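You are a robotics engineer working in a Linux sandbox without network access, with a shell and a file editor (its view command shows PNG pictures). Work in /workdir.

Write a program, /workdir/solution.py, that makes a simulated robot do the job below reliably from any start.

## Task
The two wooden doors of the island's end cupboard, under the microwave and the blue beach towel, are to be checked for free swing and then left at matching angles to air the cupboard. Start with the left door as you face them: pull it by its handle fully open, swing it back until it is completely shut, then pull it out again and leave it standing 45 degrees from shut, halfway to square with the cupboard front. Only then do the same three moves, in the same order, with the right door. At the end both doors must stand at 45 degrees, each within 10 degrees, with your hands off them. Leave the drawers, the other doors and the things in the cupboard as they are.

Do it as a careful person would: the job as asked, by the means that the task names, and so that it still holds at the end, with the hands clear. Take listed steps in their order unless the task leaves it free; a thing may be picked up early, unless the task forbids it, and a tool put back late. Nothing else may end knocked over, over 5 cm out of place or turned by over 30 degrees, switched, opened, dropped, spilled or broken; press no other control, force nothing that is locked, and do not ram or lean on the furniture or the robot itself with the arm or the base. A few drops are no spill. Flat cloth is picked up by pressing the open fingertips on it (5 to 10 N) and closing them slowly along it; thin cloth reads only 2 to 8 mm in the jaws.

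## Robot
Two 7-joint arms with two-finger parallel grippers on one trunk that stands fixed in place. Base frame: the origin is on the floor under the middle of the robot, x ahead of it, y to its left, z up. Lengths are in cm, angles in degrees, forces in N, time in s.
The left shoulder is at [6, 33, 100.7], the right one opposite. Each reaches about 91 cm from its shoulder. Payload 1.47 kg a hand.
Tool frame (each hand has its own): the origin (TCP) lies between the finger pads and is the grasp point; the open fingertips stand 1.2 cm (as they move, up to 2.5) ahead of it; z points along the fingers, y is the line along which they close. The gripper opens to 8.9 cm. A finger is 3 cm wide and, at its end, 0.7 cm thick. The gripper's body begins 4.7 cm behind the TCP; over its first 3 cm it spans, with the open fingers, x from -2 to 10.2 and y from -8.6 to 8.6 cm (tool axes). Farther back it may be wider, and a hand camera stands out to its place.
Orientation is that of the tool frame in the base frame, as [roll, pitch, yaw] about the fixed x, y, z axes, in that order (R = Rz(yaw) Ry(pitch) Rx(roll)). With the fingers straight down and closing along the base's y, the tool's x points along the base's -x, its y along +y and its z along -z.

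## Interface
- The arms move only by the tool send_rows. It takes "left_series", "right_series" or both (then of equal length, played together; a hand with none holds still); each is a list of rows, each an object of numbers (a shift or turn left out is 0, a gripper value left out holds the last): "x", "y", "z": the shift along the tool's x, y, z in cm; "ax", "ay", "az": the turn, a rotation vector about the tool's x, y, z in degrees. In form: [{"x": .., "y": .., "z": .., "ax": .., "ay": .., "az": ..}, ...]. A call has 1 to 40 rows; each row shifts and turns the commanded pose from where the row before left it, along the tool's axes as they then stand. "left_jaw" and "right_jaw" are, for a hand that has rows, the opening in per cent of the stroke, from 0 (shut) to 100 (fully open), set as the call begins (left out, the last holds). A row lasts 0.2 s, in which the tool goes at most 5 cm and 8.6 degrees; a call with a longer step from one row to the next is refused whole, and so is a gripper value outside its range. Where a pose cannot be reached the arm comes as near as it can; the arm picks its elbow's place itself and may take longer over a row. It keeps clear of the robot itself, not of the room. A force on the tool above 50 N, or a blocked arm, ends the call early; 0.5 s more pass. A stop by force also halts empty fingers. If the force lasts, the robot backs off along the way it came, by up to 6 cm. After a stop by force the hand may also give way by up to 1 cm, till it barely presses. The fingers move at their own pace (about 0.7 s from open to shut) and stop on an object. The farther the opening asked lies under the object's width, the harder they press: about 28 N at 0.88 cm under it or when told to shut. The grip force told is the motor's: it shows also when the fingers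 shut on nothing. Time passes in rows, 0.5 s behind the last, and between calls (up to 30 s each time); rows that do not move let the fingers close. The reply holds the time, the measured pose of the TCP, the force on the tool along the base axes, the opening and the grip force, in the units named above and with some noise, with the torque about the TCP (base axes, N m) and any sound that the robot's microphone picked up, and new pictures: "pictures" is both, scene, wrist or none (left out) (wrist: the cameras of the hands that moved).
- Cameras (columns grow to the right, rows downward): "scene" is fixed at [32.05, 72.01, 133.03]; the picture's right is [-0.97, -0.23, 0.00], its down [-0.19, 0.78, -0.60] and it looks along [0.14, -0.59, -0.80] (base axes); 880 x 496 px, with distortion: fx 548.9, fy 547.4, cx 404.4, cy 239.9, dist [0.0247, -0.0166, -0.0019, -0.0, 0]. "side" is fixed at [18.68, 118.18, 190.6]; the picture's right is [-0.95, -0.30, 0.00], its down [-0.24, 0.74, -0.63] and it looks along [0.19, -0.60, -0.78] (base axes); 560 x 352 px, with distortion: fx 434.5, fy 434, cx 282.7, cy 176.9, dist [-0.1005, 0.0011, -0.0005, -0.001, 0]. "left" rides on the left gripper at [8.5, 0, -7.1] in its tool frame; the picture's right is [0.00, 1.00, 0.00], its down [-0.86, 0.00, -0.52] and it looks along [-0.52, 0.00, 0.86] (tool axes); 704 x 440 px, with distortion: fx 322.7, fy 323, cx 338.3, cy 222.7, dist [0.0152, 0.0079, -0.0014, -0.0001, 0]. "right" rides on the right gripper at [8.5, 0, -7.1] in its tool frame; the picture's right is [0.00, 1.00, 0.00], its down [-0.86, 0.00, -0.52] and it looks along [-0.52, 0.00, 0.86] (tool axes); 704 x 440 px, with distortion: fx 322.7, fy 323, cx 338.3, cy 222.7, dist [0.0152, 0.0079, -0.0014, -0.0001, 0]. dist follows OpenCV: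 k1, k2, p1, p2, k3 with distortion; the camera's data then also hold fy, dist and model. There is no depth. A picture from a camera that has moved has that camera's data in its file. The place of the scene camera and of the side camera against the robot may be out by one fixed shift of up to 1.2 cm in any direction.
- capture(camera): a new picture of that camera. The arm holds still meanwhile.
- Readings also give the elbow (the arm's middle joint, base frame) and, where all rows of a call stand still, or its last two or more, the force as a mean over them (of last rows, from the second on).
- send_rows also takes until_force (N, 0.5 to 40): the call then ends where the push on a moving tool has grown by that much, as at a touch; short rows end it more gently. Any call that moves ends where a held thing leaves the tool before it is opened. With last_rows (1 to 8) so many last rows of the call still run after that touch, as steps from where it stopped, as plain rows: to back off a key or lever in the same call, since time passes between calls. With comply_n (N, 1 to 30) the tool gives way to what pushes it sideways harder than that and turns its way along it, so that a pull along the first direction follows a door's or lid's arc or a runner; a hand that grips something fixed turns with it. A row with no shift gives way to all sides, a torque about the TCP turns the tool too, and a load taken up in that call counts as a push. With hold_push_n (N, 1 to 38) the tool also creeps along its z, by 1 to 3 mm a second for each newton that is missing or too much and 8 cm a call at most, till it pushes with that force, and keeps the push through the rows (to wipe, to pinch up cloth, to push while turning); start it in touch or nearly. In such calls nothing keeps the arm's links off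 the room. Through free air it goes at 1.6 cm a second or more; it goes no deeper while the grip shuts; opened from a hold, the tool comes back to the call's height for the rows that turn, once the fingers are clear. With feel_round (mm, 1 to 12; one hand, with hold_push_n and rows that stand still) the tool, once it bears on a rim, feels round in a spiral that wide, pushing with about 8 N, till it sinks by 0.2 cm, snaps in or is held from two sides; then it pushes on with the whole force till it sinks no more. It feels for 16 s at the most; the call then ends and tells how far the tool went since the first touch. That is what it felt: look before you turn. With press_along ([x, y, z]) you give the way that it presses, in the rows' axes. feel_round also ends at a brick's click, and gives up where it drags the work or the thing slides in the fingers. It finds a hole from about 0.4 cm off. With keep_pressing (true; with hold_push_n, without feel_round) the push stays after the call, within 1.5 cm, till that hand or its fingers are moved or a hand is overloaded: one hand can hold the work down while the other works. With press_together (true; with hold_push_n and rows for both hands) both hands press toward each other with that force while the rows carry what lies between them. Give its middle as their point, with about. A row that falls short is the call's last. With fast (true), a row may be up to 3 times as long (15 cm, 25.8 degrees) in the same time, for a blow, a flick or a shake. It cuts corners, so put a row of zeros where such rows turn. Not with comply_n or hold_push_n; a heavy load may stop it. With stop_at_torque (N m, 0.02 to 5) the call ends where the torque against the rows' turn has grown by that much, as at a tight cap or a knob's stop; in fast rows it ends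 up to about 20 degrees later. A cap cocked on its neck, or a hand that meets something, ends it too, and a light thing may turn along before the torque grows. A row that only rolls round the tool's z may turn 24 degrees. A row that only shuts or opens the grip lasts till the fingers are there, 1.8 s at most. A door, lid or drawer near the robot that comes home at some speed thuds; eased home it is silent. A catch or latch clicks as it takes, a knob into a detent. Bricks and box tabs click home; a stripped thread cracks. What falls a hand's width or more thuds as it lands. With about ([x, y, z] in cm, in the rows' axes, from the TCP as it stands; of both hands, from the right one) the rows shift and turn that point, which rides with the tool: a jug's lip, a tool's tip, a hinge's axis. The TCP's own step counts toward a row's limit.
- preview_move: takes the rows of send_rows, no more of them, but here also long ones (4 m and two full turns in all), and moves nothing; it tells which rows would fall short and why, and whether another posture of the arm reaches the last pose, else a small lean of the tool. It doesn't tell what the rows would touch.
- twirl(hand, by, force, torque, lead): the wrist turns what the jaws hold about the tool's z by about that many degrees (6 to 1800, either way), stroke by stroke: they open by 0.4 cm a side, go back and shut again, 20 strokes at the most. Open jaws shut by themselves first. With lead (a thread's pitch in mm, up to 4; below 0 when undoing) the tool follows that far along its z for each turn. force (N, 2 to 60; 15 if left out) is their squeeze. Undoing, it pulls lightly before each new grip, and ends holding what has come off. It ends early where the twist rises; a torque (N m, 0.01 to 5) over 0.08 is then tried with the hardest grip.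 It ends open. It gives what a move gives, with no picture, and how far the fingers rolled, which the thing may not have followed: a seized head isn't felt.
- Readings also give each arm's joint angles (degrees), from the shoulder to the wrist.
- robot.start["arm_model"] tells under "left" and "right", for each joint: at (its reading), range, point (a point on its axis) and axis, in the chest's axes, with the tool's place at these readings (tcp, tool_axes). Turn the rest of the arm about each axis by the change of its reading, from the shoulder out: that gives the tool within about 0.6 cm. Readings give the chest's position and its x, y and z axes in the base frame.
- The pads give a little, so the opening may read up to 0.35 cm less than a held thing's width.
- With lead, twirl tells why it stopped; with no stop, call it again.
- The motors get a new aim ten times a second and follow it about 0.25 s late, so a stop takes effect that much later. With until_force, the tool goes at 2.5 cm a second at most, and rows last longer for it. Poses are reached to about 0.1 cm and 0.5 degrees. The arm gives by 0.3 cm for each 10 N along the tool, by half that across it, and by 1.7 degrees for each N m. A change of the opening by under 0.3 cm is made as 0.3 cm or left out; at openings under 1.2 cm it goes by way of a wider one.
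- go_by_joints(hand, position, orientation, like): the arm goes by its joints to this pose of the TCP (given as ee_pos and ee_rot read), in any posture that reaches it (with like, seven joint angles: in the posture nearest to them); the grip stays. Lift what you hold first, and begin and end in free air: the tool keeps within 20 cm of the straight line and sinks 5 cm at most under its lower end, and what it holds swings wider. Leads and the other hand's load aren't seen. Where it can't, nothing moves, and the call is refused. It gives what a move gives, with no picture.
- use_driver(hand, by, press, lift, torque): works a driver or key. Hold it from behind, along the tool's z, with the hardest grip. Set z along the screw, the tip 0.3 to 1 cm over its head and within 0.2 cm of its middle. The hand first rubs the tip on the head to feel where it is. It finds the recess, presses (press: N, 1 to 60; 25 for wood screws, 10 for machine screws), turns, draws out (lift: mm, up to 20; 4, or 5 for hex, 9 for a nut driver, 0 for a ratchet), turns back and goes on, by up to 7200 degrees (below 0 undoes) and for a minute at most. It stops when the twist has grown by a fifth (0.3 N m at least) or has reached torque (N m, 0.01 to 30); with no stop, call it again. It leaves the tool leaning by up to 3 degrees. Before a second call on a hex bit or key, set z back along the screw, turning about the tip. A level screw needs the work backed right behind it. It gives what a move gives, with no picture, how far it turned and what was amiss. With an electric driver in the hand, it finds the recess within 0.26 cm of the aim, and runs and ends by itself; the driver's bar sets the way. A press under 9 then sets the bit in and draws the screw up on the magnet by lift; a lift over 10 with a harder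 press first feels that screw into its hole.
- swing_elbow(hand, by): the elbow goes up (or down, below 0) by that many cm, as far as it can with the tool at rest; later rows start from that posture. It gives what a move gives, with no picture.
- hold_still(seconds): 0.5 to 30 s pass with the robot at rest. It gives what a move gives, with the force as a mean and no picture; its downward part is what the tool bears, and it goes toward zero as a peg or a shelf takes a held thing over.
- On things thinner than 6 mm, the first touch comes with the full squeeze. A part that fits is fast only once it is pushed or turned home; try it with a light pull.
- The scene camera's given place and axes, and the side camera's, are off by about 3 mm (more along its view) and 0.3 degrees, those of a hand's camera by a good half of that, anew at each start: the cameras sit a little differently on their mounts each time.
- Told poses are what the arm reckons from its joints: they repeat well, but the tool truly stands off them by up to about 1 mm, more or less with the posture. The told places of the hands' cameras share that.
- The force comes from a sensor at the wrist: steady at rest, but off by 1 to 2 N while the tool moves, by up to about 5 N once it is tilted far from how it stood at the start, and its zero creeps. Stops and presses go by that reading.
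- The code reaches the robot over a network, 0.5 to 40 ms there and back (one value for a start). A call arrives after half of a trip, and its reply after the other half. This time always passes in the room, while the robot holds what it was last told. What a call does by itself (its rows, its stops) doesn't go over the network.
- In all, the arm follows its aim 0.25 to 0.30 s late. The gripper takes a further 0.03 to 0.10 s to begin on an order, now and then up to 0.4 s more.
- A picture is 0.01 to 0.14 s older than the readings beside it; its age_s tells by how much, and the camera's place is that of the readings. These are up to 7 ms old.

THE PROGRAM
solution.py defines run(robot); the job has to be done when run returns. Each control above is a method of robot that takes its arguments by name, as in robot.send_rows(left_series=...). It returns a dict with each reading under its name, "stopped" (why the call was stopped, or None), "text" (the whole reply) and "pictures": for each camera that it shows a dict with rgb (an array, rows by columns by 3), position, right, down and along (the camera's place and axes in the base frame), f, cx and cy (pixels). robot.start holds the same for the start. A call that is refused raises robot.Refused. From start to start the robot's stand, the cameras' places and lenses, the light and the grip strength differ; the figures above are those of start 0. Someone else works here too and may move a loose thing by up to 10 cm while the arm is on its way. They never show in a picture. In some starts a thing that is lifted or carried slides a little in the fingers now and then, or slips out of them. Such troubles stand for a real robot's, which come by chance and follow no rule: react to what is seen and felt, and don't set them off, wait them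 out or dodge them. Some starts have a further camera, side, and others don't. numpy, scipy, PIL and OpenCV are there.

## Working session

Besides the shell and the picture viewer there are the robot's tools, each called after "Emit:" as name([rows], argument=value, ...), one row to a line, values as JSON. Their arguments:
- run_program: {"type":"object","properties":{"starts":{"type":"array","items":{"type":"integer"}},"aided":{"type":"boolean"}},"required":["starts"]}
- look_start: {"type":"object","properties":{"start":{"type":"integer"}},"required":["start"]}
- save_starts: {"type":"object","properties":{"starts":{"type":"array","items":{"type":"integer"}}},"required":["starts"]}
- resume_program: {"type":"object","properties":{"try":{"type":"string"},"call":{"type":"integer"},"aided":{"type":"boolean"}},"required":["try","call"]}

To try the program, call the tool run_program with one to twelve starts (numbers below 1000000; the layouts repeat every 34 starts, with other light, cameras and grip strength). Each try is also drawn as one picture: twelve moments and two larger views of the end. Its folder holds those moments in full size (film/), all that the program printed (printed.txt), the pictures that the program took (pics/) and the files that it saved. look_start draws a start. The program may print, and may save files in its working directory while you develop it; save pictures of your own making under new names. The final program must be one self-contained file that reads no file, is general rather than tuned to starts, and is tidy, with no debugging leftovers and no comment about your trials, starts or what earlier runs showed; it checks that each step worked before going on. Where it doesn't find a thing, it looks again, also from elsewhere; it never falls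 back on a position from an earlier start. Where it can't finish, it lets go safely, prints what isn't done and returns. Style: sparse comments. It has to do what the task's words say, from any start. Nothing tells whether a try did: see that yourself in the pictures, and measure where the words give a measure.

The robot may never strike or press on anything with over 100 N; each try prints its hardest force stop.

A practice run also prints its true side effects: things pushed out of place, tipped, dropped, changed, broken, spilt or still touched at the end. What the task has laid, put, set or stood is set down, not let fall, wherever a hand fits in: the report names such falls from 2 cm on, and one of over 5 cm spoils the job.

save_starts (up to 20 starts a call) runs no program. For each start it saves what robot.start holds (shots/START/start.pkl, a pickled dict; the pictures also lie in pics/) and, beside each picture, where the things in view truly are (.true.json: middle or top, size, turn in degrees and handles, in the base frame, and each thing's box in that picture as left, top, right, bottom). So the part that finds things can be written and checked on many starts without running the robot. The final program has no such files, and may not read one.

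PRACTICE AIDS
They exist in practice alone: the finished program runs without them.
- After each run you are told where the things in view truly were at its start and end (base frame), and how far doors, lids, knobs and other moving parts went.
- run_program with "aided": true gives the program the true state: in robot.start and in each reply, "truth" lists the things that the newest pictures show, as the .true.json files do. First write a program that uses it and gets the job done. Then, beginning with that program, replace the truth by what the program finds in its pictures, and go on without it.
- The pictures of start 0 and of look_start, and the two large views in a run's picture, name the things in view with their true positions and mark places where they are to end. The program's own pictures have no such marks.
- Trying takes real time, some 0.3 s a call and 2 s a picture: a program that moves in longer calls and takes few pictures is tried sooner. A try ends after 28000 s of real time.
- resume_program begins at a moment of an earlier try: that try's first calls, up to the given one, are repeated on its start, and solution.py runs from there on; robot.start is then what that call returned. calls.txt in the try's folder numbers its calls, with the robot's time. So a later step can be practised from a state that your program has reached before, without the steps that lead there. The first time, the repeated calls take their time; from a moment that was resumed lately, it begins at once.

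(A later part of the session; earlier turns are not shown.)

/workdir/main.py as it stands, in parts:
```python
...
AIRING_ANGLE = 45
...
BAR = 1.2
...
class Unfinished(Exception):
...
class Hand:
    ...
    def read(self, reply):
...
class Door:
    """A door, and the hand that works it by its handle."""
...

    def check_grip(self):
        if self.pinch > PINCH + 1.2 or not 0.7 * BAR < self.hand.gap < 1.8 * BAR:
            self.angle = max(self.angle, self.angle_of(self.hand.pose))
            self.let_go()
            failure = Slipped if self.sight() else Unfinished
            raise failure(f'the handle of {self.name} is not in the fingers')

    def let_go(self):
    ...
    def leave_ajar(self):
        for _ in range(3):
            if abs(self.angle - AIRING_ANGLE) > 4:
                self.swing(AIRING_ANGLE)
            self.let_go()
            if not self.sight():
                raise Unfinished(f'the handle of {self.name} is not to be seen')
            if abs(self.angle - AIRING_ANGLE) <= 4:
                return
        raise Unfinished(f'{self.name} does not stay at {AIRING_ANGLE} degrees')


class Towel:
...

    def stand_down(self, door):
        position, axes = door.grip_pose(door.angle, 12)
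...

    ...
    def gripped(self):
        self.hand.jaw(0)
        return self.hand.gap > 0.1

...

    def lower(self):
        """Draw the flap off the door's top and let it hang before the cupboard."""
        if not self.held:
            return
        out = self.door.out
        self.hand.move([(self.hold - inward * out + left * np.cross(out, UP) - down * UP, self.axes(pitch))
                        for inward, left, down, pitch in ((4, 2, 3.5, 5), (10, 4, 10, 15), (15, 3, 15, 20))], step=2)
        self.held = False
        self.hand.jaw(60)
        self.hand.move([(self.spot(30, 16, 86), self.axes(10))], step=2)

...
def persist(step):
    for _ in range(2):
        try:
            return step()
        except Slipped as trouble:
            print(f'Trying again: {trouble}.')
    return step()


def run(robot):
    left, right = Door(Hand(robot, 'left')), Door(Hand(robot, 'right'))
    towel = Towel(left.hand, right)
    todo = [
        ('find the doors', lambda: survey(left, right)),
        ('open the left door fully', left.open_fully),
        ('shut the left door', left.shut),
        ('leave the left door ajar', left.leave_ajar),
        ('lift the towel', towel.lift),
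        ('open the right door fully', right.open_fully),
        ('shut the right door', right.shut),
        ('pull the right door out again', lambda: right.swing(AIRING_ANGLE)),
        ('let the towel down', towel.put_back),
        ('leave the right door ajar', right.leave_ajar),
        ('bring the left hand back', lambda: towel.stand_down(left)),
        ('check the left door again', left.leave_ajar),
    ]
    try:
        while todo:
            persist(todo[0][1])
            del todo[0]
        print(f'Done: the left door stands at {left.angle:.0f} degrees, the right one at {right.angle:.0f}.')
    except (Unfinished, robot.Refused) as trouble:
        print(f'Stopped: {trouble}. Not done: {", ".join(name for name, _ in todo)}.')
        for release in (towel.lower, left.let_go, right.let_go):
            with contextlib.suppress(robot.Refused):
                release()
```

```bash
cd /workdir && python - <<'EOF'
s=open('main.py').read()
def sub(a,b):
    global s
    assert s.count(a)==1,(s.count(a),a)
    s=s.replace(a,b)
sub("HEM_ANGLE = 44  # the right door holds the towel's hem out at this angle","HEM_ANGLE = 44  # here the right door still carries the hem, and offers it near the towel's corner")
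sub("""                raise Unfinished(f'the handle of {self.name} is not to be seen')
""","""                print(f'The angle of {self.name} is known only from where the hand left it.')
""")
sub('''    def lower(self):
''','''    def check_grip(self):
        self.held = self.gripped()
        if not self.held:
            raise Unfinished('the towel slipped out of the fingers and would be shut in')

    def lower(self):
''')
sub("""        ('shut the right door', right.shut),
""","""        ('check that the towel is still up', towel.check_grip),
        ('shut the right door', right.shut),
""")
sub("""    for _ in range(2):
        try:
            return step()""","""    for _ in range(5):
        try:
            return step()""")
sub("""    def stand_down(self, door):
""","""    def stand_down(self, door):
        \"\"\"Go back to above the handle of the hand's own door.\"\"\"
""")
open('main.py','w').write(s)
EOF
awk 'length>120' main.py; sed -n '1,50p;175,520p' main.py
```

```text
"""Swing each door of the end cupboard open and shut, left then right, and leave both at 45 degrees.

The towel hangs in front of the right door and would be shut in by it, so the left hand holds its
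hem up meanwhile. Lengths are in cm, angles in degrees, forces in N.
"""
import contextlib

import cv2
import numpy as np
from scipy import ndimage
from scipy.spatial.transform import Rotation

UP = np.array([0.0, 0.0, 1.0])
AIRING_ANGLE = 45
HEM_ANGLE = 44  # here the right door still carries the hem, and offers it near the towel's corner
BAR = 1.2
SEAM_HEIGHTS = np.arange(43, 48.0)
PINCH = 0.9  # from the TCP to the bar's axis when a fingertip meets the door
HANDLE_JAW = 45
GIVE = np.array([0.015, 0.015, 0.03])  # cm per N along the tool's axes
SIGN = {'left': 1, 'right': -1}
POSTURE = [-47, 38, 13, 138, 108, 46, 5]  # elbow up, with room in the wrist for a whole swing

# Poses to look from, as for the left hand: x, y, z, heading, pitch.
READY = (46, 42, 68, -30, 35)
LOOKOUTS = [
    [('left', (46, 50, 65, -25, 37)), ('left', (51, 34, 64, -13, 37)), ('left', (55, 20, 65, -32, 35)),
     ('right', READY), ('right', (54, 22, 66, -30, 35))],
    [('left', (48, 44, 62, -18, 35)), ('left', (50, 30, 62, -20, 35)), ('right', (48, 32, 63, -25, 35))],
    [('left', (45, 56, 64, -35, 40)), ('left', (53, 26, 62, -38, 30)), ('right', (55, 16, 63, -40, 30))],
]


class Unfinished(Exception):
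    pass


class Slipped(Unfinished):
    pass


def tool(heading, pitch, roll=0):
    """Fingers along the heading and pitched down; unrolled, the camera is underneath."""
    return Rotation.from_euler('ZYZ', [heading, 90 + pitch, roll], degrees=True).as_matrix()


def steps(start, end, size):
    return np.linspace(start, end, int(np.ceil(abs(end - start) / size)) + 1)[1:]


                   middle + stand_off * out + sign * spacing * left + height * UP, out)
            for side, sign in SIGN.items()}


def find_hem(views, corner, along):
    """Where the towel's lower edge, blue over wood, crosses an upright plane near a door's corner."""
    spots = corner + grid(along, UP, np.arange(-3, 12, 0.1), np.arange(74, 91, 0.1))
    readings = []
    for view in views:
        colours = log_colours(view)
        blue = cv2.GaussianBlur(np.clip(colours[..., 2] - colours[..., 0] + 0.6, 0, 0.8) / 0.8, (0, 0), 4)
        readings.append(sample(view, blue, spots + UP / 2) - sample(view, blue, spots - UP / 2))
    score = agreement(np.clip(readings, 0, None), len(views))
    return spots[score.argmax()] if score.max() > 0.55 else None


# ---------------------------------------------------------------- moving

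class Hand:
    """One arm. Rows are reckoned from the commanded pose, which is kept in self.aim."""

    def __init__(self, robot, side):
        self.robot, self.side = robot, side
        self.bias = 0
        self.read(robot.start)
        self.aim = self.pose

    def read(self, reply):
        def get(name):
            return np.array(reply[f'{self.side}_{name}'], float)

        self.pose = get('ee_pos'), Rotation.from_euler('xyz', get('ee_rot'), degrees=True).as_matrix()
        self.wrench = np.array([get('wrist_force'), get('wrist_torque')])
        self.force, self.torque = self.wrench - self.bias
        self.gap = float(get('finger_gap'))
        self.text = reply['text']

    def path(self, way, step):
        poses = [self.aim]
        for position, axes in way:
            start, start_axes = poses[-1]
            turn = Rotation.from_matrix(start_axes.T @ axes).as_rotvec()
            count = int(max(np.linalg.norm(position - start) / step, np.degrees(np.linalg.norm(turn)) / 7)) + 1
            poses += [(start + (position - start) * f, start_axes @ Rotation.from_rotvec(turn * f).as_matrix())
                      for f in np.arange(1, count + 1) / count]
        return poses

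    def move(self, way, step=3.5, **options):
        """Go through the poses; True if a force stopped the hand on the way."""
        poses = self.path(way, step)
        for first in range(0, len(poses) - 1, 40):
            part = poses[first:first + 41]
            rows = []
            for (p0, r0), (p1, r1) in zip(part, part[1:]):
                row = [*r0.T @ (p1 - p0), *Rotation.from_matrix(r0.T @ r1).as_rotvec(degrees=True)]
                rows.append(dict(zip(('x', 'y', 'z', 'ax', 'ay', 'az'), map(float, row))))
            reply = self.robot.send_rows(**{f'{self.side}_series': rows}, **options)
            self.settle(reply, part[-1])
            if reply['stopped']:
                return True
        return False

    def settle(self, reply, aim):
        """Pull the record of the commanded pose toward the measured one, less what the arm gives."""
        self.read(reply)
        position, axes = self.pose
        slack = position - axes @ (GIVE * (self.force @ axes))
        turn = Rotation.from_matrix(axes @ aim[1].T).as_rotvec() - np.radians(1.7 * self.torque)
        trust = 1 if reply['stopped'] or np.linalg.norm(slack - aim[0]) > 1 else 0.3
        self.aim = aim[0] + trust * (slack - aim[0]), Rotation.from_rotvec(trust * turn).as_matrix() @ aim[1]

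    def travel(self, *way, within=2):
        """Go through free air."""
        if self.move(way) or np.linalg.norm(self.pose[0] - way[-1][0]) > within:
            raise Unfinished(f'the {self.side} hand could not get to {np.round(way[-1][0])}')
        self.bias = self.wrench

    def look_from(self, pose):
        self.travel(pose, within=15)
        return self.robot.capture(camera=self.side)['pictures'][self.side]

    def jaw(self, opening):
        self.read(self.robot.send_rows(**{f'{self.side}_series': [{}], f'{self.side}_jaw': opening}))

    def back_off(self, distance):
        position, axes = self.aim
        self.move([(position - distance * axes[:, 2], axes)], step=2)

    def mirrored(self, x, y, z, heading, pitch):
        sign = SIGN[self.side]
        return np.array([x, sign * y, z], float), tool(sign * heading, pitch)

    def draw_in(self):
        """Come back to where the wrist can turn over without sweeping the furniture."""
        (x, y, z), axes = self.aim
        self.travel((np.array([min(x, 42), y, z]), axes), (np.array([40, SIGN[self.side] * 42, 74]), axes),
                    within=10)

    def turn_over(self):
        position, axes = self.mirrored(*READY)
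        reply = self.robot.go_by_joints(
            hand=self.side, position=position.tolist(), like=POSTURE,
            orientation=Rotation.from_matrix(axes).as_euler('xyz', degrees=True).tolist())
        self.settle(reply, (position, axes))
        self.travel((position, axes))


class Door:
    """A door, and the hand that works it by its handle."""

    def __init__(self, hand):
        self.hand, self.name, self.sign = hand, f'the {hand.side} door', SIGN[hand.side]
        self.angle, self.pinch, self.load = 0.0, PINCH, 0.0
        self.held = False

    def place(self, hinge, grip, out):
        self.hinge, self.out, self.height = hinge, out, grip[2]
        self.radius = np.linalg.norm((grip - hinge)[:2])
        self.spoke = (grip - hinge) * [1, 1, 0] / self.radius
        self.facing = np.degrees(np.arctan2(-out[1], -out[0]))

    def turned(self, vector, angle):
        return Rotation.from_rotvec(np.multiply.outer(-self.sign * angle, UP), degrees=True).apply(vector)

    def grip_pose(self, angle, back, inward=0):
        # The hand leans about the bar as the door opens, which keeps the wrist within its range.
        lean = np.interp(angle, [0, 40, 100], [30, 15, -10])
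        axes = tool(self.facing - self.sign * (angle + lean), 25)
        bar = self.hinge + (self.radius - inward) * self.turned(self.spoke, angle) + self.height * UP
        return bar - back * axes[:, 2], axes

    def angle_of(self, pose):
        spoke = pose[0] + self.pinch * pose[1][:, 2] - self.hinge
        angle = np.arctan2(np.cross(self.spoke, spoke)[2], self.spoke @ spoke)
        return -self.sign * np.degrees(angle)

    def sight(self):
        """Look where the handle stands on its arc; True if it was seen."""
        angles, radii = (a.ravel() for a in np.meshgrid(self.angle + np.arange(-20, 20, 0.1),
                                                        self.radius + np.arange(-2, 2, 0.1)))
        feet = self.hinge + radii[:, None] * self.turned(self.spoke, angles)
        for back, places in ((12, (0, 4, 8)), (16, (6, 2, -2))):
            views = [self.hand.look_from(self.grip_pose(self.angle, back, inward)) for inward in places]
            best = find_bar(views, feet, self.turned(self.out, angles), self.height + np.arange(-6, 1.0))
            if best is not None:
                self.angle, self.radius = angles[best], radii[best]
                return True
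        return False

    def take(self):
        if self.held:
            return
        hand = self.hand
        hand.jaw(HANDLE_JAW)
        hand.travel(self.grip_pose(self.angle, 12), self.grip_pose(self.angle, 4.5))
        bar, axes = self.grip_pose(self.angle, 0)
        self.held = True
        hand.move([(bar, axes)], step=0.25, until_force=4)
        self.pinch = (bar - hand.aim[0]) @ axes[:, 2]
        hand.jaw(0)
        self.check_grip()

    def check_grip(self):
        if self.pinch > PINCH + 1.2 or not 0.7 * BAR < self.hand.gap < 1.8 * BAR:
            self.angle = max(self.angle, self.angle_of(self.hand.pose))
            self.let_go()
            failure = Slipped if self.sight() else Unfinished
            raise failure(f'the handle of {self.name} is not in the fingers')

    def let_go(self):
        if self.held:
            self.held = False
            self.hand.jaw(HANDLE_JAW)
            self.hand.back_off(10)

    def follow(self, target, size, **options):
        """Carry the handle along its arc, then ease off whatever strains the hinge."""
        hand = self.hand
        way = [self.grip_pose(a, self.pinch) for a in steps(self.angle_of(hand.aim), target, size)]
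        stopped = hand.move(way, **options)
        self.check_grip()
        self.angle = self.angle_of(hand.pose)
        spoke = self.turned(self.spoke, self.angle)
        self.radius += 0.02 * hand.force @ spoke
        self.height += 0.012 * hand.force[2]
        self.load = abs(np.cross(spoke, hand.force)[2])
        return stopped

    def swing(self, target):
        self.take()
        if self.angle < 2:
            self.follow(4, 0.7)
        for angle in steps(self.angle, target, 15):
            if self.follow(angle, 3) or abs(self.angle - angle) > 4:
                raise Unfinished(f'{self.name} sticks at {self.angle:.0f} degrees')

    def open_fully(self):
        self.swing(88)
        firmly = float(min(self.load + 10, 40))
        self.follow(106, 0.46, until_force=8)
        for _ in range(4):
            before = self.angle
            if self.follow(before + 12, 0.35, until_force=firmly) and self.angle < before + 1:
                return
        raise Unfinished(f'{self.name} comes to no stop')

    def shut(self):
        """Ease the door home, and press harder only if its catch has not taken."""
        self.swing(7)
        clicked = False
        for target, force in ((-3, 12), (-0.7, 38), (-3, 15), (-4, 35)):
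            stopped = self.follow(target, 0.3, until_force=force)
            clicked = clicked or 'click' in self.hand.text
            if (clicked and self.angle < (1.2 if stopped else 0)) or (stopped and self.angle < 0.2):
                return
        raise Unfinished(f'{self.name} does not shut')

    def leave_ajar(self):
        for _ in range(3):
            if abs(self.angle - AIRING_ANGLE) > 4:
                self.swing(AIRING_ANGLE)
            self.let_go()
            if not self.sight():
                print(f'The angle of {self.name} is known only from where the hand left it.')
            if abs(self.angle - AIRING_ANGLE) <= 4:
                return
        raise Unfinished(f'{self.name} does not stay at {AIRING_ANGLE} degrees')


class Towel:
    """The flap that hangs before the right door, and the hand that holds it up."""

    def __init__(self, hand, door):
        self.hand, self.door = hand, door
        self.hold = None
        self.held = False

    def spot(self, out, left, height):
        """A point reckoned from the foot of the seam between the doors."""
        door = self.door
        return door.hinge + out * door.out + (door.radius + 3.5 + left) * np.cross(door.out, UP) + height * UP

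    def axes(self, pitch, roll=90, turn=0):
        return tool(self.door.facing - 50 + turn, pitch, roll)

    def stand_by(self):
        position, axes = self.hand.aim
        self.hand.travel((position * [1, 1, 0] + 82 * UP, axes), (self.spot(31, 24, 85), self.axes(5)))

    def stand_down(self, door):
        """Go back to above the handle of the hand's own door."""
        position, axes = door.grip_pose(door.angle, 12)
        self.hand.travel((self.spot(31, 24, 85), self.axes(5)), (position * [1, 1, 0] + 82 * UP, axes))

    def find(self, shift=0):
        """The point of the hem that stands out beside the open door's top corner."""
        door = self.door
        out = door.turned(door.out, door.angle)
        along = np.cross(out, UP)
        corner = door.hinge + door.turned(self.spot(-5, 0, 0) - door.hinge, door.angle)
        position = corner + (16 + shift) * along - (2 + shift) * out
        views = [self.hand.look_from((position + height * UP, self.axes(pitch, turn=-5)))
                 for height, pitch in ((92, 8), (81, 0))]
        return find_hem(views, corner, along)

    def gripped(self):
        self.hand.jaw(0)
        return self.hand.gap > 0.1

    def pick_up(self, hem):
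        hand, axes = self.hand, self.axes(0, roll=100)
        ahead = axes[:, 2]
        hand.jaw(100)
        hand.travel((hem - 7 * ahead, axes))
        hand.move([(hem + 1.2 * ahead, axes)], step=1.5)
        self.hold = hem - 0.5 * ahead + 1.5 * self.door.out + 9.5 * UP
        self.held = self.gripped()
        if self.held:
            hand.move([(self.hold, self.axes(0, turn=-8))], step=2)
            self.held = self.gripped()
        if not self.held:
            hand.jaw(100)
            hand.back_off(8)
        return self.held

    def lift(self):
        self.stand_by()
        self.door.swing(HEM_ANGLE)
        self.hand.jaw(100)
        for shift in (0, 3, -2):
            hem = self.find(shift)
            if hem is not None and self.pick_up(hem):
                return
        raise Unfinished('the towel could not be lifted')

    def check_grip(self):
        self.held = self.gripped()
        if not self.held:
            raise Unfinished('the towel slipped out of the fingers and would be shut in')

    def lower(self):
        """Draw the flap off the door's top and let it hang before the cupboard."""
        if not self.held:
            return
        out = self.door.out
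        self.hand.move([(self.hold - inward * out + left * np.cross(out, UP) - down * UP, self.axes(pitch))
                        for inward, left, down, pitch in ((4, 2, 3.5, 5), (10, 4, 10, 15), (15, 3, 15, 20))], step=2)
        self.held = False
        self.hand.jaw(60)
        self.hand.move([(self.spot(30, 16, 86), self.axes(10))], step=2)

    def put_back(self):
        for _ in range(3):
            self.lower()
            hem = self.find()
            if hem is None:
                return
            self.pick_up(hem)
        raise Unfinished('the towel stays on the door')


# ---------------------------------------------------------------- the job

def survey(*doors):
    hands = {door.hand.side: door.hand for door in doors}
    for hand in hands.values():
        hand.draw_in()
    for hand in hands.values():
        hand.turn_over()
    views = []
    for lookouts in LOOKOUTS:
        views += [hands[side].look_from(hands[side].mirrored(*place)) for side, place in lookouts]
        found = find_doors(views)
        if found:
            for door in doors:
                door.place(*found[door.hand.side])
            hands['right'].travel(hands['right'].mirrored(*READY))
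            return
    raise Unfinished('the doors and their handles are not to be seen')


def persist(step):
    for _ in range(5):
        try:
            return step()
        except Slipped as trouble:
```

```bash
cd /workdir && cat > faults.py <<'EOF'

def _failing(f, calls):
    n = [0]
    def g(*a):
        n[0] += 1
        r = f(*a)
        return None if n[0] in calls else r
    return g
find_doors = _failing(find_doors, (1, 2))
find_hem = _failing(find_hem, (1, 2))
find_bar = _failing(find_bar, (2, 4))
_place = Door.place
def _off(self, hinge, grip, out):
    _place(self, hinge, grip, out); print('grip', grip.round(2), 'hinge', hinge.round(2))
    self.radius += 1.9 if self.sign > 0 else -1.9
Door.place = _off
EOF
cat main.py devwrap.py faults.py > solution.py
```

```text
(no output)
```

Emit:
run_program(starts=[5,0], aided=true)

```text
start 5: the program ran to its end; ended at 232 s after 168 calls; force stops 0; side effects: none; picture: runs/020_start5/film.png
truly, at the start (base frame, cm): end cupboard left door middle [75.9, 18.3, 38.9], turned to 0.0 degrees (shut 0.0, open 100.0); end cupboard right door middle [75.9, -23.9, 48.7], turned to 0.0 degrees (shut 0.0, open 100.0); microwave door middle [62.0, -23.0, 107.5], turned to 6.0 degrees (shut 0.0, open 100.0); door release button middle [63.8, -55.2, 97.5], slid to -0.0 (shut 0.0, open 0.6); stop key middle [63.8, -52.9, 101.8], slid to -0.0 (shut 0.0, open 0.1)
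truly, at the end (base frame, cm): end cupboard left door middle [60.6, 24.1, 38.9], turned to 45.8 degrees (shut 0.0, open 100.0); end cupboard right door middle [60.8, -29.5, 48.7], turned to 45.7 degrees (shut 0.0, open 100.0); door release button middle [63.8, -55.2, 97.5], slid to -0.0 (shut 0.0, open 0.6); stop key middle [63.8, -52.9, 101.8], slid to -0.0 (shut 0.0, open 0.1)
truly, parts that move: end cupboard left door turns from 0 (shut) to 100 (open) degrees: 0 at the start, 0 to 100 on the way, 45.8 at the end; end cupboard right door turns from 0 (shut) to 100 (open) degrees: 0 at the start, 0 to 100 on the way, 45.7 at the end; microwave door turns from 0 (shut) to 100 (open) degrees: 6 at the start, 6 to 6 on the way, 6 at the end; door release button slides from 0 (shut) to 6 (open) mm: -0 at the start, -0 to -0 on the way, -0 at the end; stop key slides from 0 (shut) to 1 (open) mm: -0 at the start, -0 to -0 on the way, -0 at the end; ten seconds key slides from 0 (shut) to 1 (open) mm: -0 at the start, -0 to -0 on the way, -0 at the end; start key slides from 0 (shut) to 1 (open) mm: -0 at the start, -0 to -0 on the way, -0 at the end; number zero key slides from 0 (shut) to 1 (open) mm: -0 at the start, -0 to -0 on the way, -0 at the end
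grip [72.16  1.12 60.18] hinge [75.19 39.52  0.  ]
grip [72.16 -6.28 60.18] hinge [ 75.13 -44.68   0.  ]
bar [72.1   1.13] score 0.185 far 0.154 med 0.034
Trying again: the handle of the left door is not in the fingers.
bar [45.54 14.91] score 0.239 far 0.091 med 0.031
bar [45.67 14.59] score 0.199 far 0.078 med 0.033
bar [72.02 -6.29] score 0.168 far 0.087 med 0.029
bar [72.03 -6.39] score 0.157 far 0.098 med 0.031
Trying again: the handle of the right door is not in the fingers.
hem [48.2 -9.5 84.7]
hem [48.4 -9.7 84.5]
hem [48.3 -9.5 84.7]
hem None
bar [ 45.52 -20.22] score 0.250 far 0.113 med 0.037
bar [45.49 14.97] score 0.234 far 0.125 med 0.033
Done: the left door stands at 46 degrees, the right one at 46.

start 0: the program ran to its end; ended at 228 s after 168 calls; force stops 0; side effects: none; picture: runs/020_start0/film.png
truly, at the start (base frame, cm): end cupboard left door middle [80.9, 28.3, 38.9], turned to 0.0 degrees (shut 0.0, open 100.0); end cupboard right door middle [80.9, -13.9, 48.7], turned to 0.0 degrees (shut 0.0, open 100.0); microwave door middle [67.0, -13.0, 107.5], turned to 6.0 degrees (shut 0.0, open 100.0); glass turntable plate middle [92.4, -13.8, 98.0], turned -90.0 degrees
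truly, at the end (base frame, cm): end cupboard left door middle [65.6, 34.1, 38.9], turned to 46.0 degrees (shut 0.0, open 100.0); end cupboard right door middle [65.8, -19.5, 48.7], turned to 45.7 degrees (shut 0.0, open 100.0)
truly, parts that move: end cupboard left door turns from 0 (shut) to 100 (open) degrees: 0 at the start, 0 to 100 on the way, 46 at the end; end cupboard right door turns from 0 (shut) to 100 (open) degrees: 0 at the start, 0 to 99.9 on the way, 45.7 at the end; microwave door turns from 0 (shut) to 100 (open) degrees: 6 at the start, 6 to 6 on the way, 6 at the end; end left drawer slides from 0 (shut) to 420 (open) mm: 0 at the start, 0 to 0 on the way, 0 at the end
grip [76.98 11.04 59.82] hinge [80.17 49.56  0.  ]
grip [76.94  3.64 59.82] hinge [ 79.75 -34.9    0.  ]
bar [77.05 11.04] score 0.281 far 0.174 med 0.036
Trying again: the handle of the left door is not in the fingers.
bar [50.32 25.09] score 0.277 far 0.101 med 0.033
bar [50.33 24.93] score 0.206 far 0.087 med 0.034
bar [76.47  3.51] score 0.171 far 0.083 med 0.026
bar [76.67  3.52] score 0.157 far 0.090 med 0.029
Trying again: the handle of the right door is not in the fingers.
hem [53.1  0.2 85. ]
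hem [53.2  0.1 85. ]
hem [53.2  0.1 85. ]
hem None
bar [ 50.3  -10.48] score 0.226 far 0.116 med 0.032
bar [50.32 25.09] score 0.275 far 0.148 med 0.035
Done: the left door stands at 46 degrees, the right one at 46.
```

```bash
cd /workdir && cp main.py solution.py && grep -n "open(\|truth\|print(" solution.py; sed -n '50,176p' solution.py | grep -n "#" ; tail -36 solution.py; md5sum solution.py
```

```text
398:                print(f'The angle of {self.name} is known only from where the hand left it.')
521:            print(f'Trying again: {trouble}.')
547:        print(f'Done: the left door stands at {left.angle:.0f} degrees, the right one at {right.angle:.0f}.')
549:        print(f'Stopped: {trouble}. Not done: {", ".join(name for name, _ in todo)}.')
2:# ---------------------------------------------------------------- seeing
    for _ in range(5):
        try:
            return step()
        except Slipped as trouble:
            print(f'Trying again: {trouble}.')
    return step()


def run(robot):
    left, right = Door(Hand(robot, 'left')), Door(Hand(robot, 'right'))
    towel = Towel(left.hand, right)
    todo = [
        ('find the doors', lambda: survey(left, right)),
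        ('open the left door fully', left.open_fully),
        ('shut the left door', left.shut),
        ('leave the left door ajar', left.leave_ajar),
        ('lift the towel', towel.lift),
        ('open the right door fully', right.open_fully),
        ('check that the towel is still up', towel.check_grip),
        ('shut the right door', right.shut),
        ('pull the right door out again', lambda: right.swing(AIRING_ANGLE)),
        ('let the towel down', towel.put_back),
        ('leave the right door ajar', right.leave_ajar),
        ('bring the left hand back', lambda: towel.stand_down(left)),
        ('check the left door again', left.leave_ajar),
    ]
    try:
        while todo:
            persist(todo[0][1])
            del todo[0]
        print(f'Done: the left door stands at {left.angle:.0f} degrees, the right one at {right.angle:.0f}.')
    except (Unfinished, robot.Refused) as trouble:
        print(f'Stopped: {trouble}. Not done: {", ".join(name for name, _ in todo)}.')
        for release in (towel.lower, left.let_go, right.let_go):
            with contextlib.suppress(robot.Refused):
                release()
c317b2c1adf135443f762fea657c18ec  solution.py
```

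Emit:
run_program(starts=[340,341,342,343,345,347,349,354,357,358,361,365])

```text
start 340: the program ran to its end; ended at 186 s after 112 calls; force stops 0; side effects: none; picture: runs/021_start340/film.png
truly, at the start (base frame, cm): end cupboard left door middle [80.9, 28.3, 38.9], turned to 0.0 degrees (shut 0.0, open 100.0); end cupboard right door middle [80.9, -13.9, 48.7], turned to 0.0 degrees (shut 0.0, open 100.0); microwave door middle [67.0, -13.0, 107.5], turned to 6.0 degrees (shut 0.0, open 100.0)
truly, at the end (base frame, cm): end cupboard left door middle [65.6, 34.1, 38.9], turned to 45.9 degrees (shut 0.0, open 100.0); end cupboard right door middle [65.9, -19.5, 48.7], turned to 45.4 degrees (shut 0.0, open 100.0)
truly, parts that move: end cupboard left door turns from 0 (shut) to 100 (open) degrees: 0 at the start, 0 to 99.9 on the way, 45.9 at the end; end cupboard right door turns from 0 (shut) to 100 (open) degrees: 0 at the start, 0 to 100 on the way, 45.4 at the end; microwave door turns from 0 (shut) to 100 (open) degrees: 6 at the start, 6 to 6 on the way, 6 at the end; end left drawer slides from 0 (shut) to 420 (open) mm: 0 at the start, 0 to 0 on the way, 0 at the end; centre cupboard right door turns from 0 (shut) to 100 (open) degrees: 0 at the start, 0 to 0 on the way, 0 at the end
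Done: the left door stands at 45 degrees, the right one at 46.

start 341: the program ran to its end; ended at 183 s after 111 calls; force stops 0; side effects: none; picture: runs/021_start341/film.png
truly, at the start (base frame, cm): end cupboard left door middle [75.9, 23.3, 38.9], turned to 0.0 degrees (shut 0.0, open 100.0); end cupboard right door middle [75.9, -18.9, 48.7], turned to 0.0 degrees (shut 0.0, open 100.0); microwave door middle [62.0, -18.0, 107.5], turned to 6.0 degrees (shut 0.0, open 100.0); door release button middle [63.8, -50.2, 97.5], slid to -0.0 (shut 0.0, open 0.6); stop key middle [63.8, -47.9, 101.8], slid to -0.0 (shut 0.0, open 0.1); turntable drive middle [87.4, -18.8, 96.8], turned to 0.0 degrees (shut 0.0, open 360.0); ten seconds key middle [63.8, -47.9, 103.3], slid to -0.0 (shut 0.0, open 0.1)
truly, at the end (base frame, cm): end cupboard left door middle [60.7, 29.0, 38.9], turned to 45.6 degrees (shut 0.0, open 100.0); end cupboard right door middle [60.7, -24.6, 48.7], turned to 46.0 degrees (shut 0.0, open 100.0); door release button middle [63.8, -50.2, 97.5], slid to -0.0 (shut 0.0, open 0.6); stop key middle [63.8, -47.9, 101.8], slid to -0.0 (shut 0.0, open 0.1)
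truly, parts that move: end cupboard left door turns from 0 (shut) to 100 (open) degrees: 0 at the start, 0 to 100 on the way, 45.6 at the end; end cupboard right door turns from 0 (shut) to 100 (open) degrees: 0 at the start, 0 to 100 on the way, 46 at the end; microwave door turns from 0 (shut) to 100 (open) degrees: 6 at the start, 6 to 6 on the way, 6 at the end; door release button slides from 0 (shut) to 6 (open) mm: -0 at the start, -0 to -0 on the way, -0 at the end; stop key slides from 0 (shut) to 1 (open) mm: -0 at the start, -0 to -0 on the way, -0 at the end; turntable drive turns from 0 (shut) to 360 (open) degrees: 0 at the start, 0 to 0 on the way, 0 at the end; ten seconds key slides from 0 (shut) to 1 (open) mm: -0 at the start, -0 to -0 on the way, -0 at the end; start key slides from 0 (shut) to 1 (open) mm: -0 at the start, -0 to -0 on the way, -0 at the end
Done: the left door stands at 46 degrees, the right one at 45.

start 342: the program ran to its end; ended at 178 s after 111 calls; force stops 0; side effects: none; picture: runs/021_start342/film.png
truly, at the start (base frame, cm): end cupboard left door middle [80.9, 23.3, 38.9], turned to 0.0 degrees (shut 0.0, open 100.0); end cupboard right door middle [80.9, -18.9, 48.7], turned to 0.0 degrees (shut 0.0, open 100.0); end left drawer middle [98.8, 23.4, 75.2], slid to 0.0 (shut 0.0, open 42.0); beach towel middle [94.3, 5.2, 87.8], its own corners [[75.9, 63.7, 87.1], [75.9, -29.0, 55.2], [109.8, -45.6, 83.6], [141.6, 39.6, 91.8]], 70% lying open; microwave door middle [67.0, -18.0, 107.5], turned to 6.0 degrees (shut 0.0, open 100.0)
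truly, at the end (base frame, cm): end cupboard left door middle [65.6, 29.1, 38.9], turned to 45.9 degrees (shut 0.0, open 100.0); end cupboard right door middle [65.7, -24.7, 48.7], turned to 46.3 degrees (shut 0.0, open 100.0)
truly, parts that move: end cupboard left door turns from 0 (shut) to 100 (open) degrees: 0 at the start, 0 to 100 on the way, 45.9 at the end; end cupboard right door turns from 0 (shut) to 100 (open) degrees: 0 at the start, 0 to 100 on the way, 46.3 at the end; end left drawer slides from 0 (shut) to 420 (open) mm: 0 at the start, 0 to 0 on the way, 0 at the end; microwave door turns from 0 (shut) to 100 (open) degrees: 6 at the start, 6 to 6 on the way, 6 at the end
Done: the left door stands at 46 degrees, the right one at 46.

start 343: the program ran to its end; ended at 182 s after 111 calls; force stops 0; side effects: none; picture: runs/021_start343/film.png
truly, at the start (base frame, cm): end cupboard left door middle [80.9, 28.3, 38.9], turned to 0.0 degrees (shut 0.0, open 100.0); end cupboard right door middle [80.9, -13.8, 48.7], turned to 0.0 degrees (shut 0.0, open 100.0); microwave door middle [67.0, -13.0, 107.5], turned to 6.0 degrees (shut 0.0, open 100.0)
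truly, at the end (base frame, cm): end cupboard left door middle [65.7, 34.0, 38.9], turned to 45.6 degrees (shut 0.0, open 100.0); end cupboard right door middle [65.7, -19.6, 48.7], turned to 46.2 degrees (shut 0.0, open 100.0)
truly, parts that move: end cupboard left door turns from 0 (shut) to 100 (open) degrees: 0 at the start, 0 to 100 on the way, 45.6 at the end; end cupboard right door turns from 0 (shut) to 100 (open) degrees: 0 at the start, 0 to 100 on the way, 46.2 at the end; microwave door turns from 0 (shut) to 100 (open) degrees: 6 at the start, 6 to 6 on the way, 6 at the end; end left drawer slides from 0 (shut) to 420 (open) mm: 0 at the start, 0 to 0 on the way, 0 at the end
Done: the left door stands at 46 degrees, the right one at 45.

start 345: the program ran to its end; ended at 184 s after 111 calls; force stops 0; side effects: none; picture: runs/021_start345/film.png
truly, at the start (base frame, cm): end cupboard left door middle [75.9, 18.3, 38.9], turned to 0.0 degrees (shut 0.0, open 100.0); end cupboard right door middle [75.9, -23.9, 48.7], turned to 0.0 degrees (shut 0.0, open 100.0); microwave door middle [62.0, -23.0, 107.5], turned to 6.0 degrees (shut 0.0, open 100.0); end left drawer middle [93.8, 18.4, 75.2], slid to 0.0 (shut 0.0, open 42.0); beach towel middle [89.3, 0.2, 87.8], its own corners [[70.9, 58.7, 87.1], [70.9, -34.0, 55.2], [104.8, -50.6, 83.6], [136.6, 34.6, 91.8]], 70% lying open; turntable drive middle [87.4, -23.8, 96.8], turned to 0.0 degrees (shut 0.0, open 360.0)
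truly, at the end (base frame, cm): end cupboard left door middle [60.7, 24.0, 38.9], turned to 45.4 degrees (shut 0.0, open 100.0); end cupboard right door middle [60.8, -29.5, 48.7], turned to 45.7 degrees (shut 0.0, open 100.0); door release button middle [63.8, -55.2, 97.5], slid to -0.0 (shut 0.0, open 0.6)
truly, parts that move: end cupboard left door turns from 0 (shut) to 100 (open) degrees: 0 at the start, 0 to 100 on the way, 45.4 at the end; end cupboard right door turns from 0 (shut) to 100 (open) degrees: 0 at the start, 0 to 100 on the way, 45.7 at the end; microwave door turns from 0 (shut) to 100 (open) degrees: 6 at the start, 6 to 6 on the way, 6 at the end; end left drawer slides from 0 (shut) to 420 (open) mm: 0 at the start, 0 to 0 on the way, 0 at the end; turntable drive turns from 0 (shut) to 360 (open) degrees: 0 at the start, 0 to 0 on the way, 0 at the end; door release button slides from 0 (shut) to 6 (open) mm: -0 at the start, -0 to -0 on the way, -0 at the end; stop key slides from 0 (shut) to 1 (open) mm: -0 at the start, -0 to -0 on the way, -0 at the end; ten seconds key slides from 0 (shut) to 1 (open) mm: -0 at the start, -0 to -0 on the way, -0 at the end
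Done: the left door stands at 45 degrees, the right one at 46.

start 347: the program ran to its end; ended at 182 s after 111 calls; force stops 0; side effects: none; picture: runs/021_start347/film.png
truly, at the start (base frame, cm): end cupboard left door middle [75.9, 23.3, 38.9], turned to 0.0 degrees (shut 0.0, open 100.0); end cupboard right door middle [75.9, -18.9, 48.7], turned to 0.0 degrees (shut 0.0, open 100.0); microwave door middle [62.0, -18.0, 107.5], turned to 6.0 degrees (shut 0.0, open 100.0); door release button middle [63.8, -50.2, 97.5], slid to -0.0 (shut 0.0, open 0.6); stop key middle [63.8, -47.9, 101.8], slid to -0.0 (shut 0.0, open 0.1); ten seconds key middle [63.8, -47.9, 103.3], slid to -0.0 (shut 0.0, open 0.1); number seven key middle [63.8, -48.0, 104.4], slid to -0.0 (shut 0.0, open 0.1); turntable drive middle [87.4, -18.8, 96.8], turned to 0.0 degrees (shut 0.0, open 360.0); glass turntable plate middle [87.4, -18.8, 98.0], turned -90.0 degrees; number four key middle [63.8, -48.0, 105.6], slid to -0.0 (shut 0.0, open 0.1); number zero key middle [63.8, -50.2, 103.3], slid to -0.0 (shut 0.0, open 0.1); number one key middle [63.8, -48.0, 106.7], slid to -0.0 (shut 0.0, open 0.1); number eight key middle [63.8, -50.2, 104.4], slid to -0.0 (shut 0.0, open 0.1)
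truly, at the end (base frame, cm): end cupboard left door middle [60.7, 29.0, 38.9], turned to 45.4 degrees (shut 0.0, open 100.0); end cupboard right door middle [60.8, -24.5, 48.7], turned to 45.7 degrees (shut 0.0, open 100.0); door release button middle [63.8, -50.2, 97.5], slid to -0.0 (shut 0.0, open 0.6); stop key middle [63.8, -47.9, 101.8], slid to -0.0 (shut 0.0, open 0.1)
truly, parts that move: end cupboard left door turns from 0 (shut) to 100 (open) degrees: 0 at the start, 0 to 100 on the way, 45.4 at the end; end cupboard right door turns from 0 (shut) to 100 (open) degrees: 0 at the start, 0 to 100 on the way, 45.7 at the end; microwave door turns from 0 (shut) to 100 (open) degrees: 6 at the start, 6 to 6 on the way, 6 at the end; door release button slides from 0 (shut) to 6 (open) mm: -0 at the start, -0 to -0 on the way, -0 at the end; stop key slides from 0 (shut) to 1 (open) mm: -0 at the start, -0 to -0 on the way, -0 at the end; ten seconds key slides from 0 (shut) to 1 (open) mm: -0 at the start, -0 to -0 on the way, -0 at the end; number seven key slides from 0 (shut) to 1 (open) mm: -0 at the start, -0 to -0 on the way, -0 at the end; turntable drive turns from 0 (shut) to 360 (open) degrees: 0 at the start, 0 to 0 on the way, 0 at the end
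Done: the left door stands at 45 degrees, the right one at 45.

start 349: the program ran to its end; ended at 183 s after 111 calls; force stops 0; side effects: none; picture: runs/021_start349/film.png
truly, at the start (base frame, cm): end cupboard left door middle [80.9, 28.3, 38.9], turned to 0.0 degrees (shut 0.0, open 100.0); end cupboard right door middle [80.9, -13.8, 48.7], turned to 0.0 degrees (shut 0.0, open 100.0); microwave door middle [67.0, -13.0, 107.5], turned to 6.0 degrees (shut 0.0, open 100.0)
truly, at the end (base frame, cm): end cupboard left door middle [65.8, 33.9, 38.9], turned to 45.2 degrees (shut 0.0, open 100.0); end cupboard right door middle [65.8, -19.5, 48.7], turned to 45.8 degrees (shut 0.0, open 100.0)
truly, parts that move: end cupboard left door turns from 0 (shut) to 100 (open) degrees: 0 at the start, 0 to 100 on the way, 45.2 at the end; end cupboard right door turns from 0 (shut) to 100 (open) degrees: 0 at the start, 0 to 99.9 on the way, 45.8 at the end; microwave door turns from 0 (shut) to 100 (open) degrees: 6 at the start, 6 to 6 on the way, 6 at the end; end left drawer slides from 0 (shut) to 420 (open) mm: 0 at the start, 0 to 0 on the way, 0 at the end
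Done: the left door stands at 46 degrees, the right one at 45.

start 354: the program ran to its end; ended at 181 s after 111 calls; force stops 0; side effects: none; picture: runs/021_start354/film.png
truly, at the start (base frame, cm): end cupboard left door middle [75.9, 18.3, 38.9], turned to 0.0 degrees (shut 0.0, open 100.0); end cupboard right door middle [75.9, -23.8, 48.7], turned to 0.0 degrees (shut 0.0, open 100.0); microwave door middle [62.0, -23.0, 107.5], turned to 6.0 degrees (shut 0.0, open 100.0); door release button middle [63.8, -55.2, 97.5], slid to -0.0 (shut 0.0, open 0.6); stop key middle [63.8, -52.9, 101.8], slid to -0.0 (shut 0.0, open 0.1); ten seconds key middle [63.8, -52.9, 103.3], slid to -0.0 (shut 0.0, open 0.1); number seven key middle [63.8, -52.9, 104.4], slid to -0.0 (shut 0.0, open 0.1); number four key middle [63.8, -52.9, 105.6], slid to -0.0 (shut 0.0, open 0.1); number zero key middle [63.8, -55.2, 103.3], slid to -0.0 (shut 0.0, open 0.1); turntable drive middle [87.4, -23.8, 96.8], turned to 0.0 degrees (shut 0.0, open 360.0); glass turntable plate middle [87.4, -23.8, 98.0], turned -90.0 degrees; number one key middle [63.8, -53.0, 106.7], slid to -0.0 (shut 0.0, open 0.1); number eight key middle [63.8, -55.2, 104.4], slid to -0.0 (shut 0.0, open 0.1); start key middle [63.8, -57.4, 101.7], slid to -0.0 (shut 0.0, open 0.1)
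truly, at the end (base frame, cm): end cupboard left door middle [60.7, 24.0, 38.9], turned to 45.4 degrees (shut 0.0, open 100.0); end cupboard right door middle [60.9, -29.4, 48.7], turned to 45.4 degrees (shut 0.0, open 100.0); door release button middle [63.8, -55.2, 97.5], slid to -0.0 (shut 0.0, open 0.6); stop key middle [63.8, -52.9, 101.8], slid to -0.0 (shut 0.0, open 0.1)
truly, parts that move: end cupboard left door turns from 0 (shut) to 100 (open) degrees: 0 at the start, 0 to 100 on the way, 45.4 at the end; end cupboard right door turns from 0 (shut) to 100 (open) degrees: 0 at the start, 0 to 100 on the way, 45.4 at the end; microwave door turns from 0 (shut) to 100 (open) degrees: 6 at the start, 6 to 6 on the way, 6 at the end; door release button slides from 0 (shut) to 6 (open) mm: -0 at the start, -0 to -0 on the way, -0 at the end; stop key slides from 0 (shut) to 1 (open) mm: -0 at the start, -0 to -0 on the way, -0 at the end; ten seconds key slides from 0 (shut) to 1 (open) mm: -0 at the start, -0 to -0 on the way, -0 at the end; number seven key slides from 0 (shut) to 1 (open) mm: -0 at the start, -0 to -0 on the way, -0 at the end; number four key slides from 0 (shut) to 1 (open) mm: -0 at the start, -0 to -0 on the way, -0 at the end
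Done: the left door stands at 45 degrees, the right one at 46.

start 357: the program ran to its end; ended at 182 s after 111 calls; force stops 0; side effects: none; picture: runs/021_start357/film.png
truly, at the start (base frame, cm): end cupboard left door middle [80.9, 23.3, 38.9], turned to 0.0 degrees (shut 0.0, open 100.0); end cupboard right door middle [80.9, -18.8, 48.7], turned to 0.0 degrees (shut 0.0, open 100.0); microwave door middle [67.0, -18.0, 107.5], turned to 6.0 degrees (shut 0.0, open 100.0); end left drawer middle [98.8, 23.4, 75.2], slid to 0.0 (shut 0.0, open 42.0); beach towel middle [94.3, 5.2, 87.8], its own corners [[75.8, 63.7, 87.1], [75.9, -29.0, 55.2], [109.8, -45.6, 83.6], [141.5, 39.7, 91.8]], 70% lying open
truly, at the end (base frame, cm): end cupboard left door middle [65.8, 28.9, 38.9], turned to 45.3 degrees (shut 0.0, open 100.0); end cupboard right door middle [65.8, -24.5, 48.7], turned to 45.6 degrees (shut 0.0, open 100.0)
truly, parts that move: end cupboard left door turns from 0 (shut) to 100 (open) degrees: 0 at the start, 0 to 100 on the way, 45.3 at the end; end cupboard right door turns from 0 (shut) to 100 (open) degrees: 0 at the start, 0 to 100 on the way, 45.6 at the end; microwave door turns from 0 (shut) to 100 (open) degrees: 6 at the start, 6 to 6 on the way, 6 at the end; end left drawer slides from 0 (shut) to 420 (open) mm: 0 at the start, 0 to 0 on the way, 0 at the end; door release button slides from 0 (shut) to 6 (open) mm: -0 at the start, -0 to -0 on the way, -0 at the end
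Done: the left door stands at 45 degrees, the right one at 45.

start 358: the program ran to its end; ended at 176 s after 111 calls; force stops 0; side effects: none; picture: runs/021_start358/film.png
truly, at the start (base frame, cm): end cupboard left door middle [75.9, 23.3, 38.9], turned to 0.0 degrees (shut 0.0, open 100.0); end cupboard right door middle [75.9, -18.9, 48.7], turned to 0.0 degrees (shut 0.0, open 100.0); microwave door middle [62.0, -18.0, 107.5], turned to 6.0 degrees (shut 0.0, open 100.0)
truly, at the end (base frame, cm): end cupboard left door middle [60.7, 29.0, 38.9], turned to 45.7 degrees (shut 0.0, open 100.0); end cupboard right door middle [60.8, -24.5, 48.7], turned to 45.7 degrees (shut 0.0, open 100.0)
truly, parts that move: end cupboard left door turns from 0 (shut) to 100 (open) degrees: 0 at the start, 0 to 100 on the way, 45.7 at the end; end cupboard right door turns from 0 (shut) to 100 (open) degrees: 0 at the start, 0 to 100 on the way, 45.7 at the end; microwave door turns from 0 (shut) to 100 (open) degrees: 6 at the start, 6 to 6 on the way, 6 at the end; centre cupboard right door turns from 0 (shut) to 100 (open) degrees: 0 at the start, 0 to 0 on the way, 0 at the end; end left drawer slides from 0 (shut) to 420 (open) mm: 0 at the start, 0 to 0 on the way, 0 at the end
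Done: the left door stands at 46 degrees, the right one at 46.

start 361: the program ran to its end; ended at 181 s after 111 calls; force stops 0; side effects: none; picture: runs/021_start361/film.png
truly, at the start (base frame, cm): end cupboard left door middle [75.9, 18.3, 38.9], turned to 0.0 degrees (shut 0.0, open 100.0); end cupboard right door middle [75.9, -23.9, 48.7], turned to 0.0 degrees (shut 0.0, open 100.0); microwave door middle [62.0, -23.0, 107.5], turned to 6.0 degrees (shut 0.0, open 100.0); turntable drive middle [87.4, -23.8, 96.8], turned to 0.0 degrees (shut 0.0, open 360.0); glass turntable plate middle [87.4, -23.8, 98.0], turned -90.0 degrees; beach towel middle [89.3, 0.2, 87.8], its own corners [[70.9, 58.7, 87.1], [70.9, -34.0, 55.2], [104.8, -50.6, 83.6], [136.6, 34.6, 91.8]], 70% lying open; door release button middle [63.8, -55.2, 97.5], slid to -0.0 (shut 0.0, open 0.6); stop key middle [63.8, -52.9, 101.8], slid to -0.0 (shut 0.0, open 0.1)
truly, at the end (base frame, cm): end cupboard left door middle [60.7, 24.0, 38.9], turned to 45.6 degrees (shut 0.0, open 100.0); end cupboard right door middle [60.9, -29.5, 48.7], turned to 45.6 degrees (shut 0.0, open 100.0); door release button middle [63.8, -55.2, 97.5], slid to -0.0 (shut 0.0, open 0.6); stop key middle [63.8, -52.9, 101.8], slid to -0.0 (shut 0.0, open 0.1)
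truly, parts that move: end cupboard left door turns from 0 (shut) to 100 (open) degrees: 0 at the start, 0 to 100 on the way, 45.6 at the end; end cupboard right door turns from 0 (shut) to 100 (open) degrees: 0 at the start, 0 to 100 on the way, 45.6 at the end; microwave door turns from 0 (shut) to 100 (open) degrees: 6 at the start, 6 to 6 on the way, 6 at the end; turntable drive turns from 0 (shut) to 360 (open) degrees: 0 at the start, 0 to 0 on the way, 0 at the end; door release button slides from 0 (shut) to 6 (open) mm: -0 at the start, -0 to -0 on the way, -0 at the end; stop key slides from 0 (shut) to 1 (open) mm: -0 at the start, -0 to -0 on the way, -0 at the end; centre cupboard right door turns from 0 (shut) to 100 (open) degrees: 0 at the start, 0 to 0 on the way, 0 at the end; end left drawer slides from 0 (shut) to 420 (open) mm: 0 at the start, 0 to 0 on the way, 0 at the end
Done: the left door stands at 46 degrees, the right one at 45.

start 365: the program ran to its end; ended at 180 s after 111 calls; force stops 0; side effects: none; picture: runs/021_start365/film.png
truly, at the start (base frame, cm): end cupboard left door middle [80.9, 23.3, 38.9], turned to 0.0 degrees (shut 0.0, open 100.0); end cupboard right door middle [80.9, -18.9, 48.7], turned to 0.0 degrees (shut 0.0, open 100.0); microwave door middle [67.0, -18.0, 107.5], turned to 6.0 degrees (shut 0.0, open 100.0)
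truly, at the end (base frame, cm): end cupboard left door middle [65.7, 29.0, 38.9], turned to 45.5 degrees (shut 0.0, open 100.0); end cupboard right door middle [65.7, -24.6, 48.7], turned to 46.1 degrees (shut 0.0, open 100.0)
truly, parts that move: end cupboard left door turns from 0 (shut) to 100 (open) degrees: 0 at the start, 0 to 100 on the way, 45.5 at the end; end cupboard right door turns from 0 (shut) to 100 (open) degrees: 0 at the start, 0 to 99.7 on the way, 46.1 at the end; microwave door turns from 0 (shut) to 100 (open) degrees: 6 at the start, 6 to 6 on the way, 6 at the end; door release button slides from 0 (shut) to 6 (open) mm: -0 at the start, -0 to -0 on the way, -0 at the end; end left drawer slides from 0 (shut) to 420 (open) mm: 0 at the start, 0 to 0 on the way, 0 at the end
Done: the left door stands at 45 degrees, the right one at 46.
```

```bash
cd /workdir && md5sum solution.py main.py && wc -l solution.py && ls -d runs/021_* && ls runs/021_start345 && grep -nE "truth|open\(|pickle|imwrite|\.save\(" solution.py; for d in runs/021_*; do echo "== $d"; cat $d/printed.txt; done
```

```text
c317b2c1adf135443f762fea657c18ec  solution.py
c317b2c1adf135443f762fea657c18ec  main.py
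552 solution.py
runs/021_start340
runs/021_start341
runs/021_start342
runs/021_start343
runs/021_start345
runs/021_start347
runs/021_start349
runs/021_start354
runs/021_start357
runs/021_start358
runs/021_start361
runs/021_start365
calls.txt
film
film.png
pics
printed.txt
solution.py
== runs/021_start340
Done: the left door stands at 45 degrees, the right one at 46.
== runs/021_start341
Done: the left door stands at 46 degrees, the right one at 45.
== runs/021_start342
Done: the left door stands at 46 degrees, the right one at 46.
== runs/021_start343
Done: the left door stands at 46 degrees, the right one at 45.
== runs/021_start345
Done: the left door stands at 45 degrees, the right one at 46.
== runs/021_start347
Done: the left door stands at 45 degrees, the right one at 45.
== runs/021_start349
Done: the left door stands at 46 degrees, the right one at 45.
== runs/021_start354
Done: the left door stands at 45 degrees, the right one at 46.
== runs/021_start357
Done: the left door stands at 45 degrees, the right one at 45.
== runs/021_start358
Done: the left door stands at 46 degrees, the right one at 46.
== runs/021_start361
Done: the left door stands at 46 degrees, the right one at 45.
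== runs/021_start365
Done: the left door stands at 45 degrees, the right one at 46.
```

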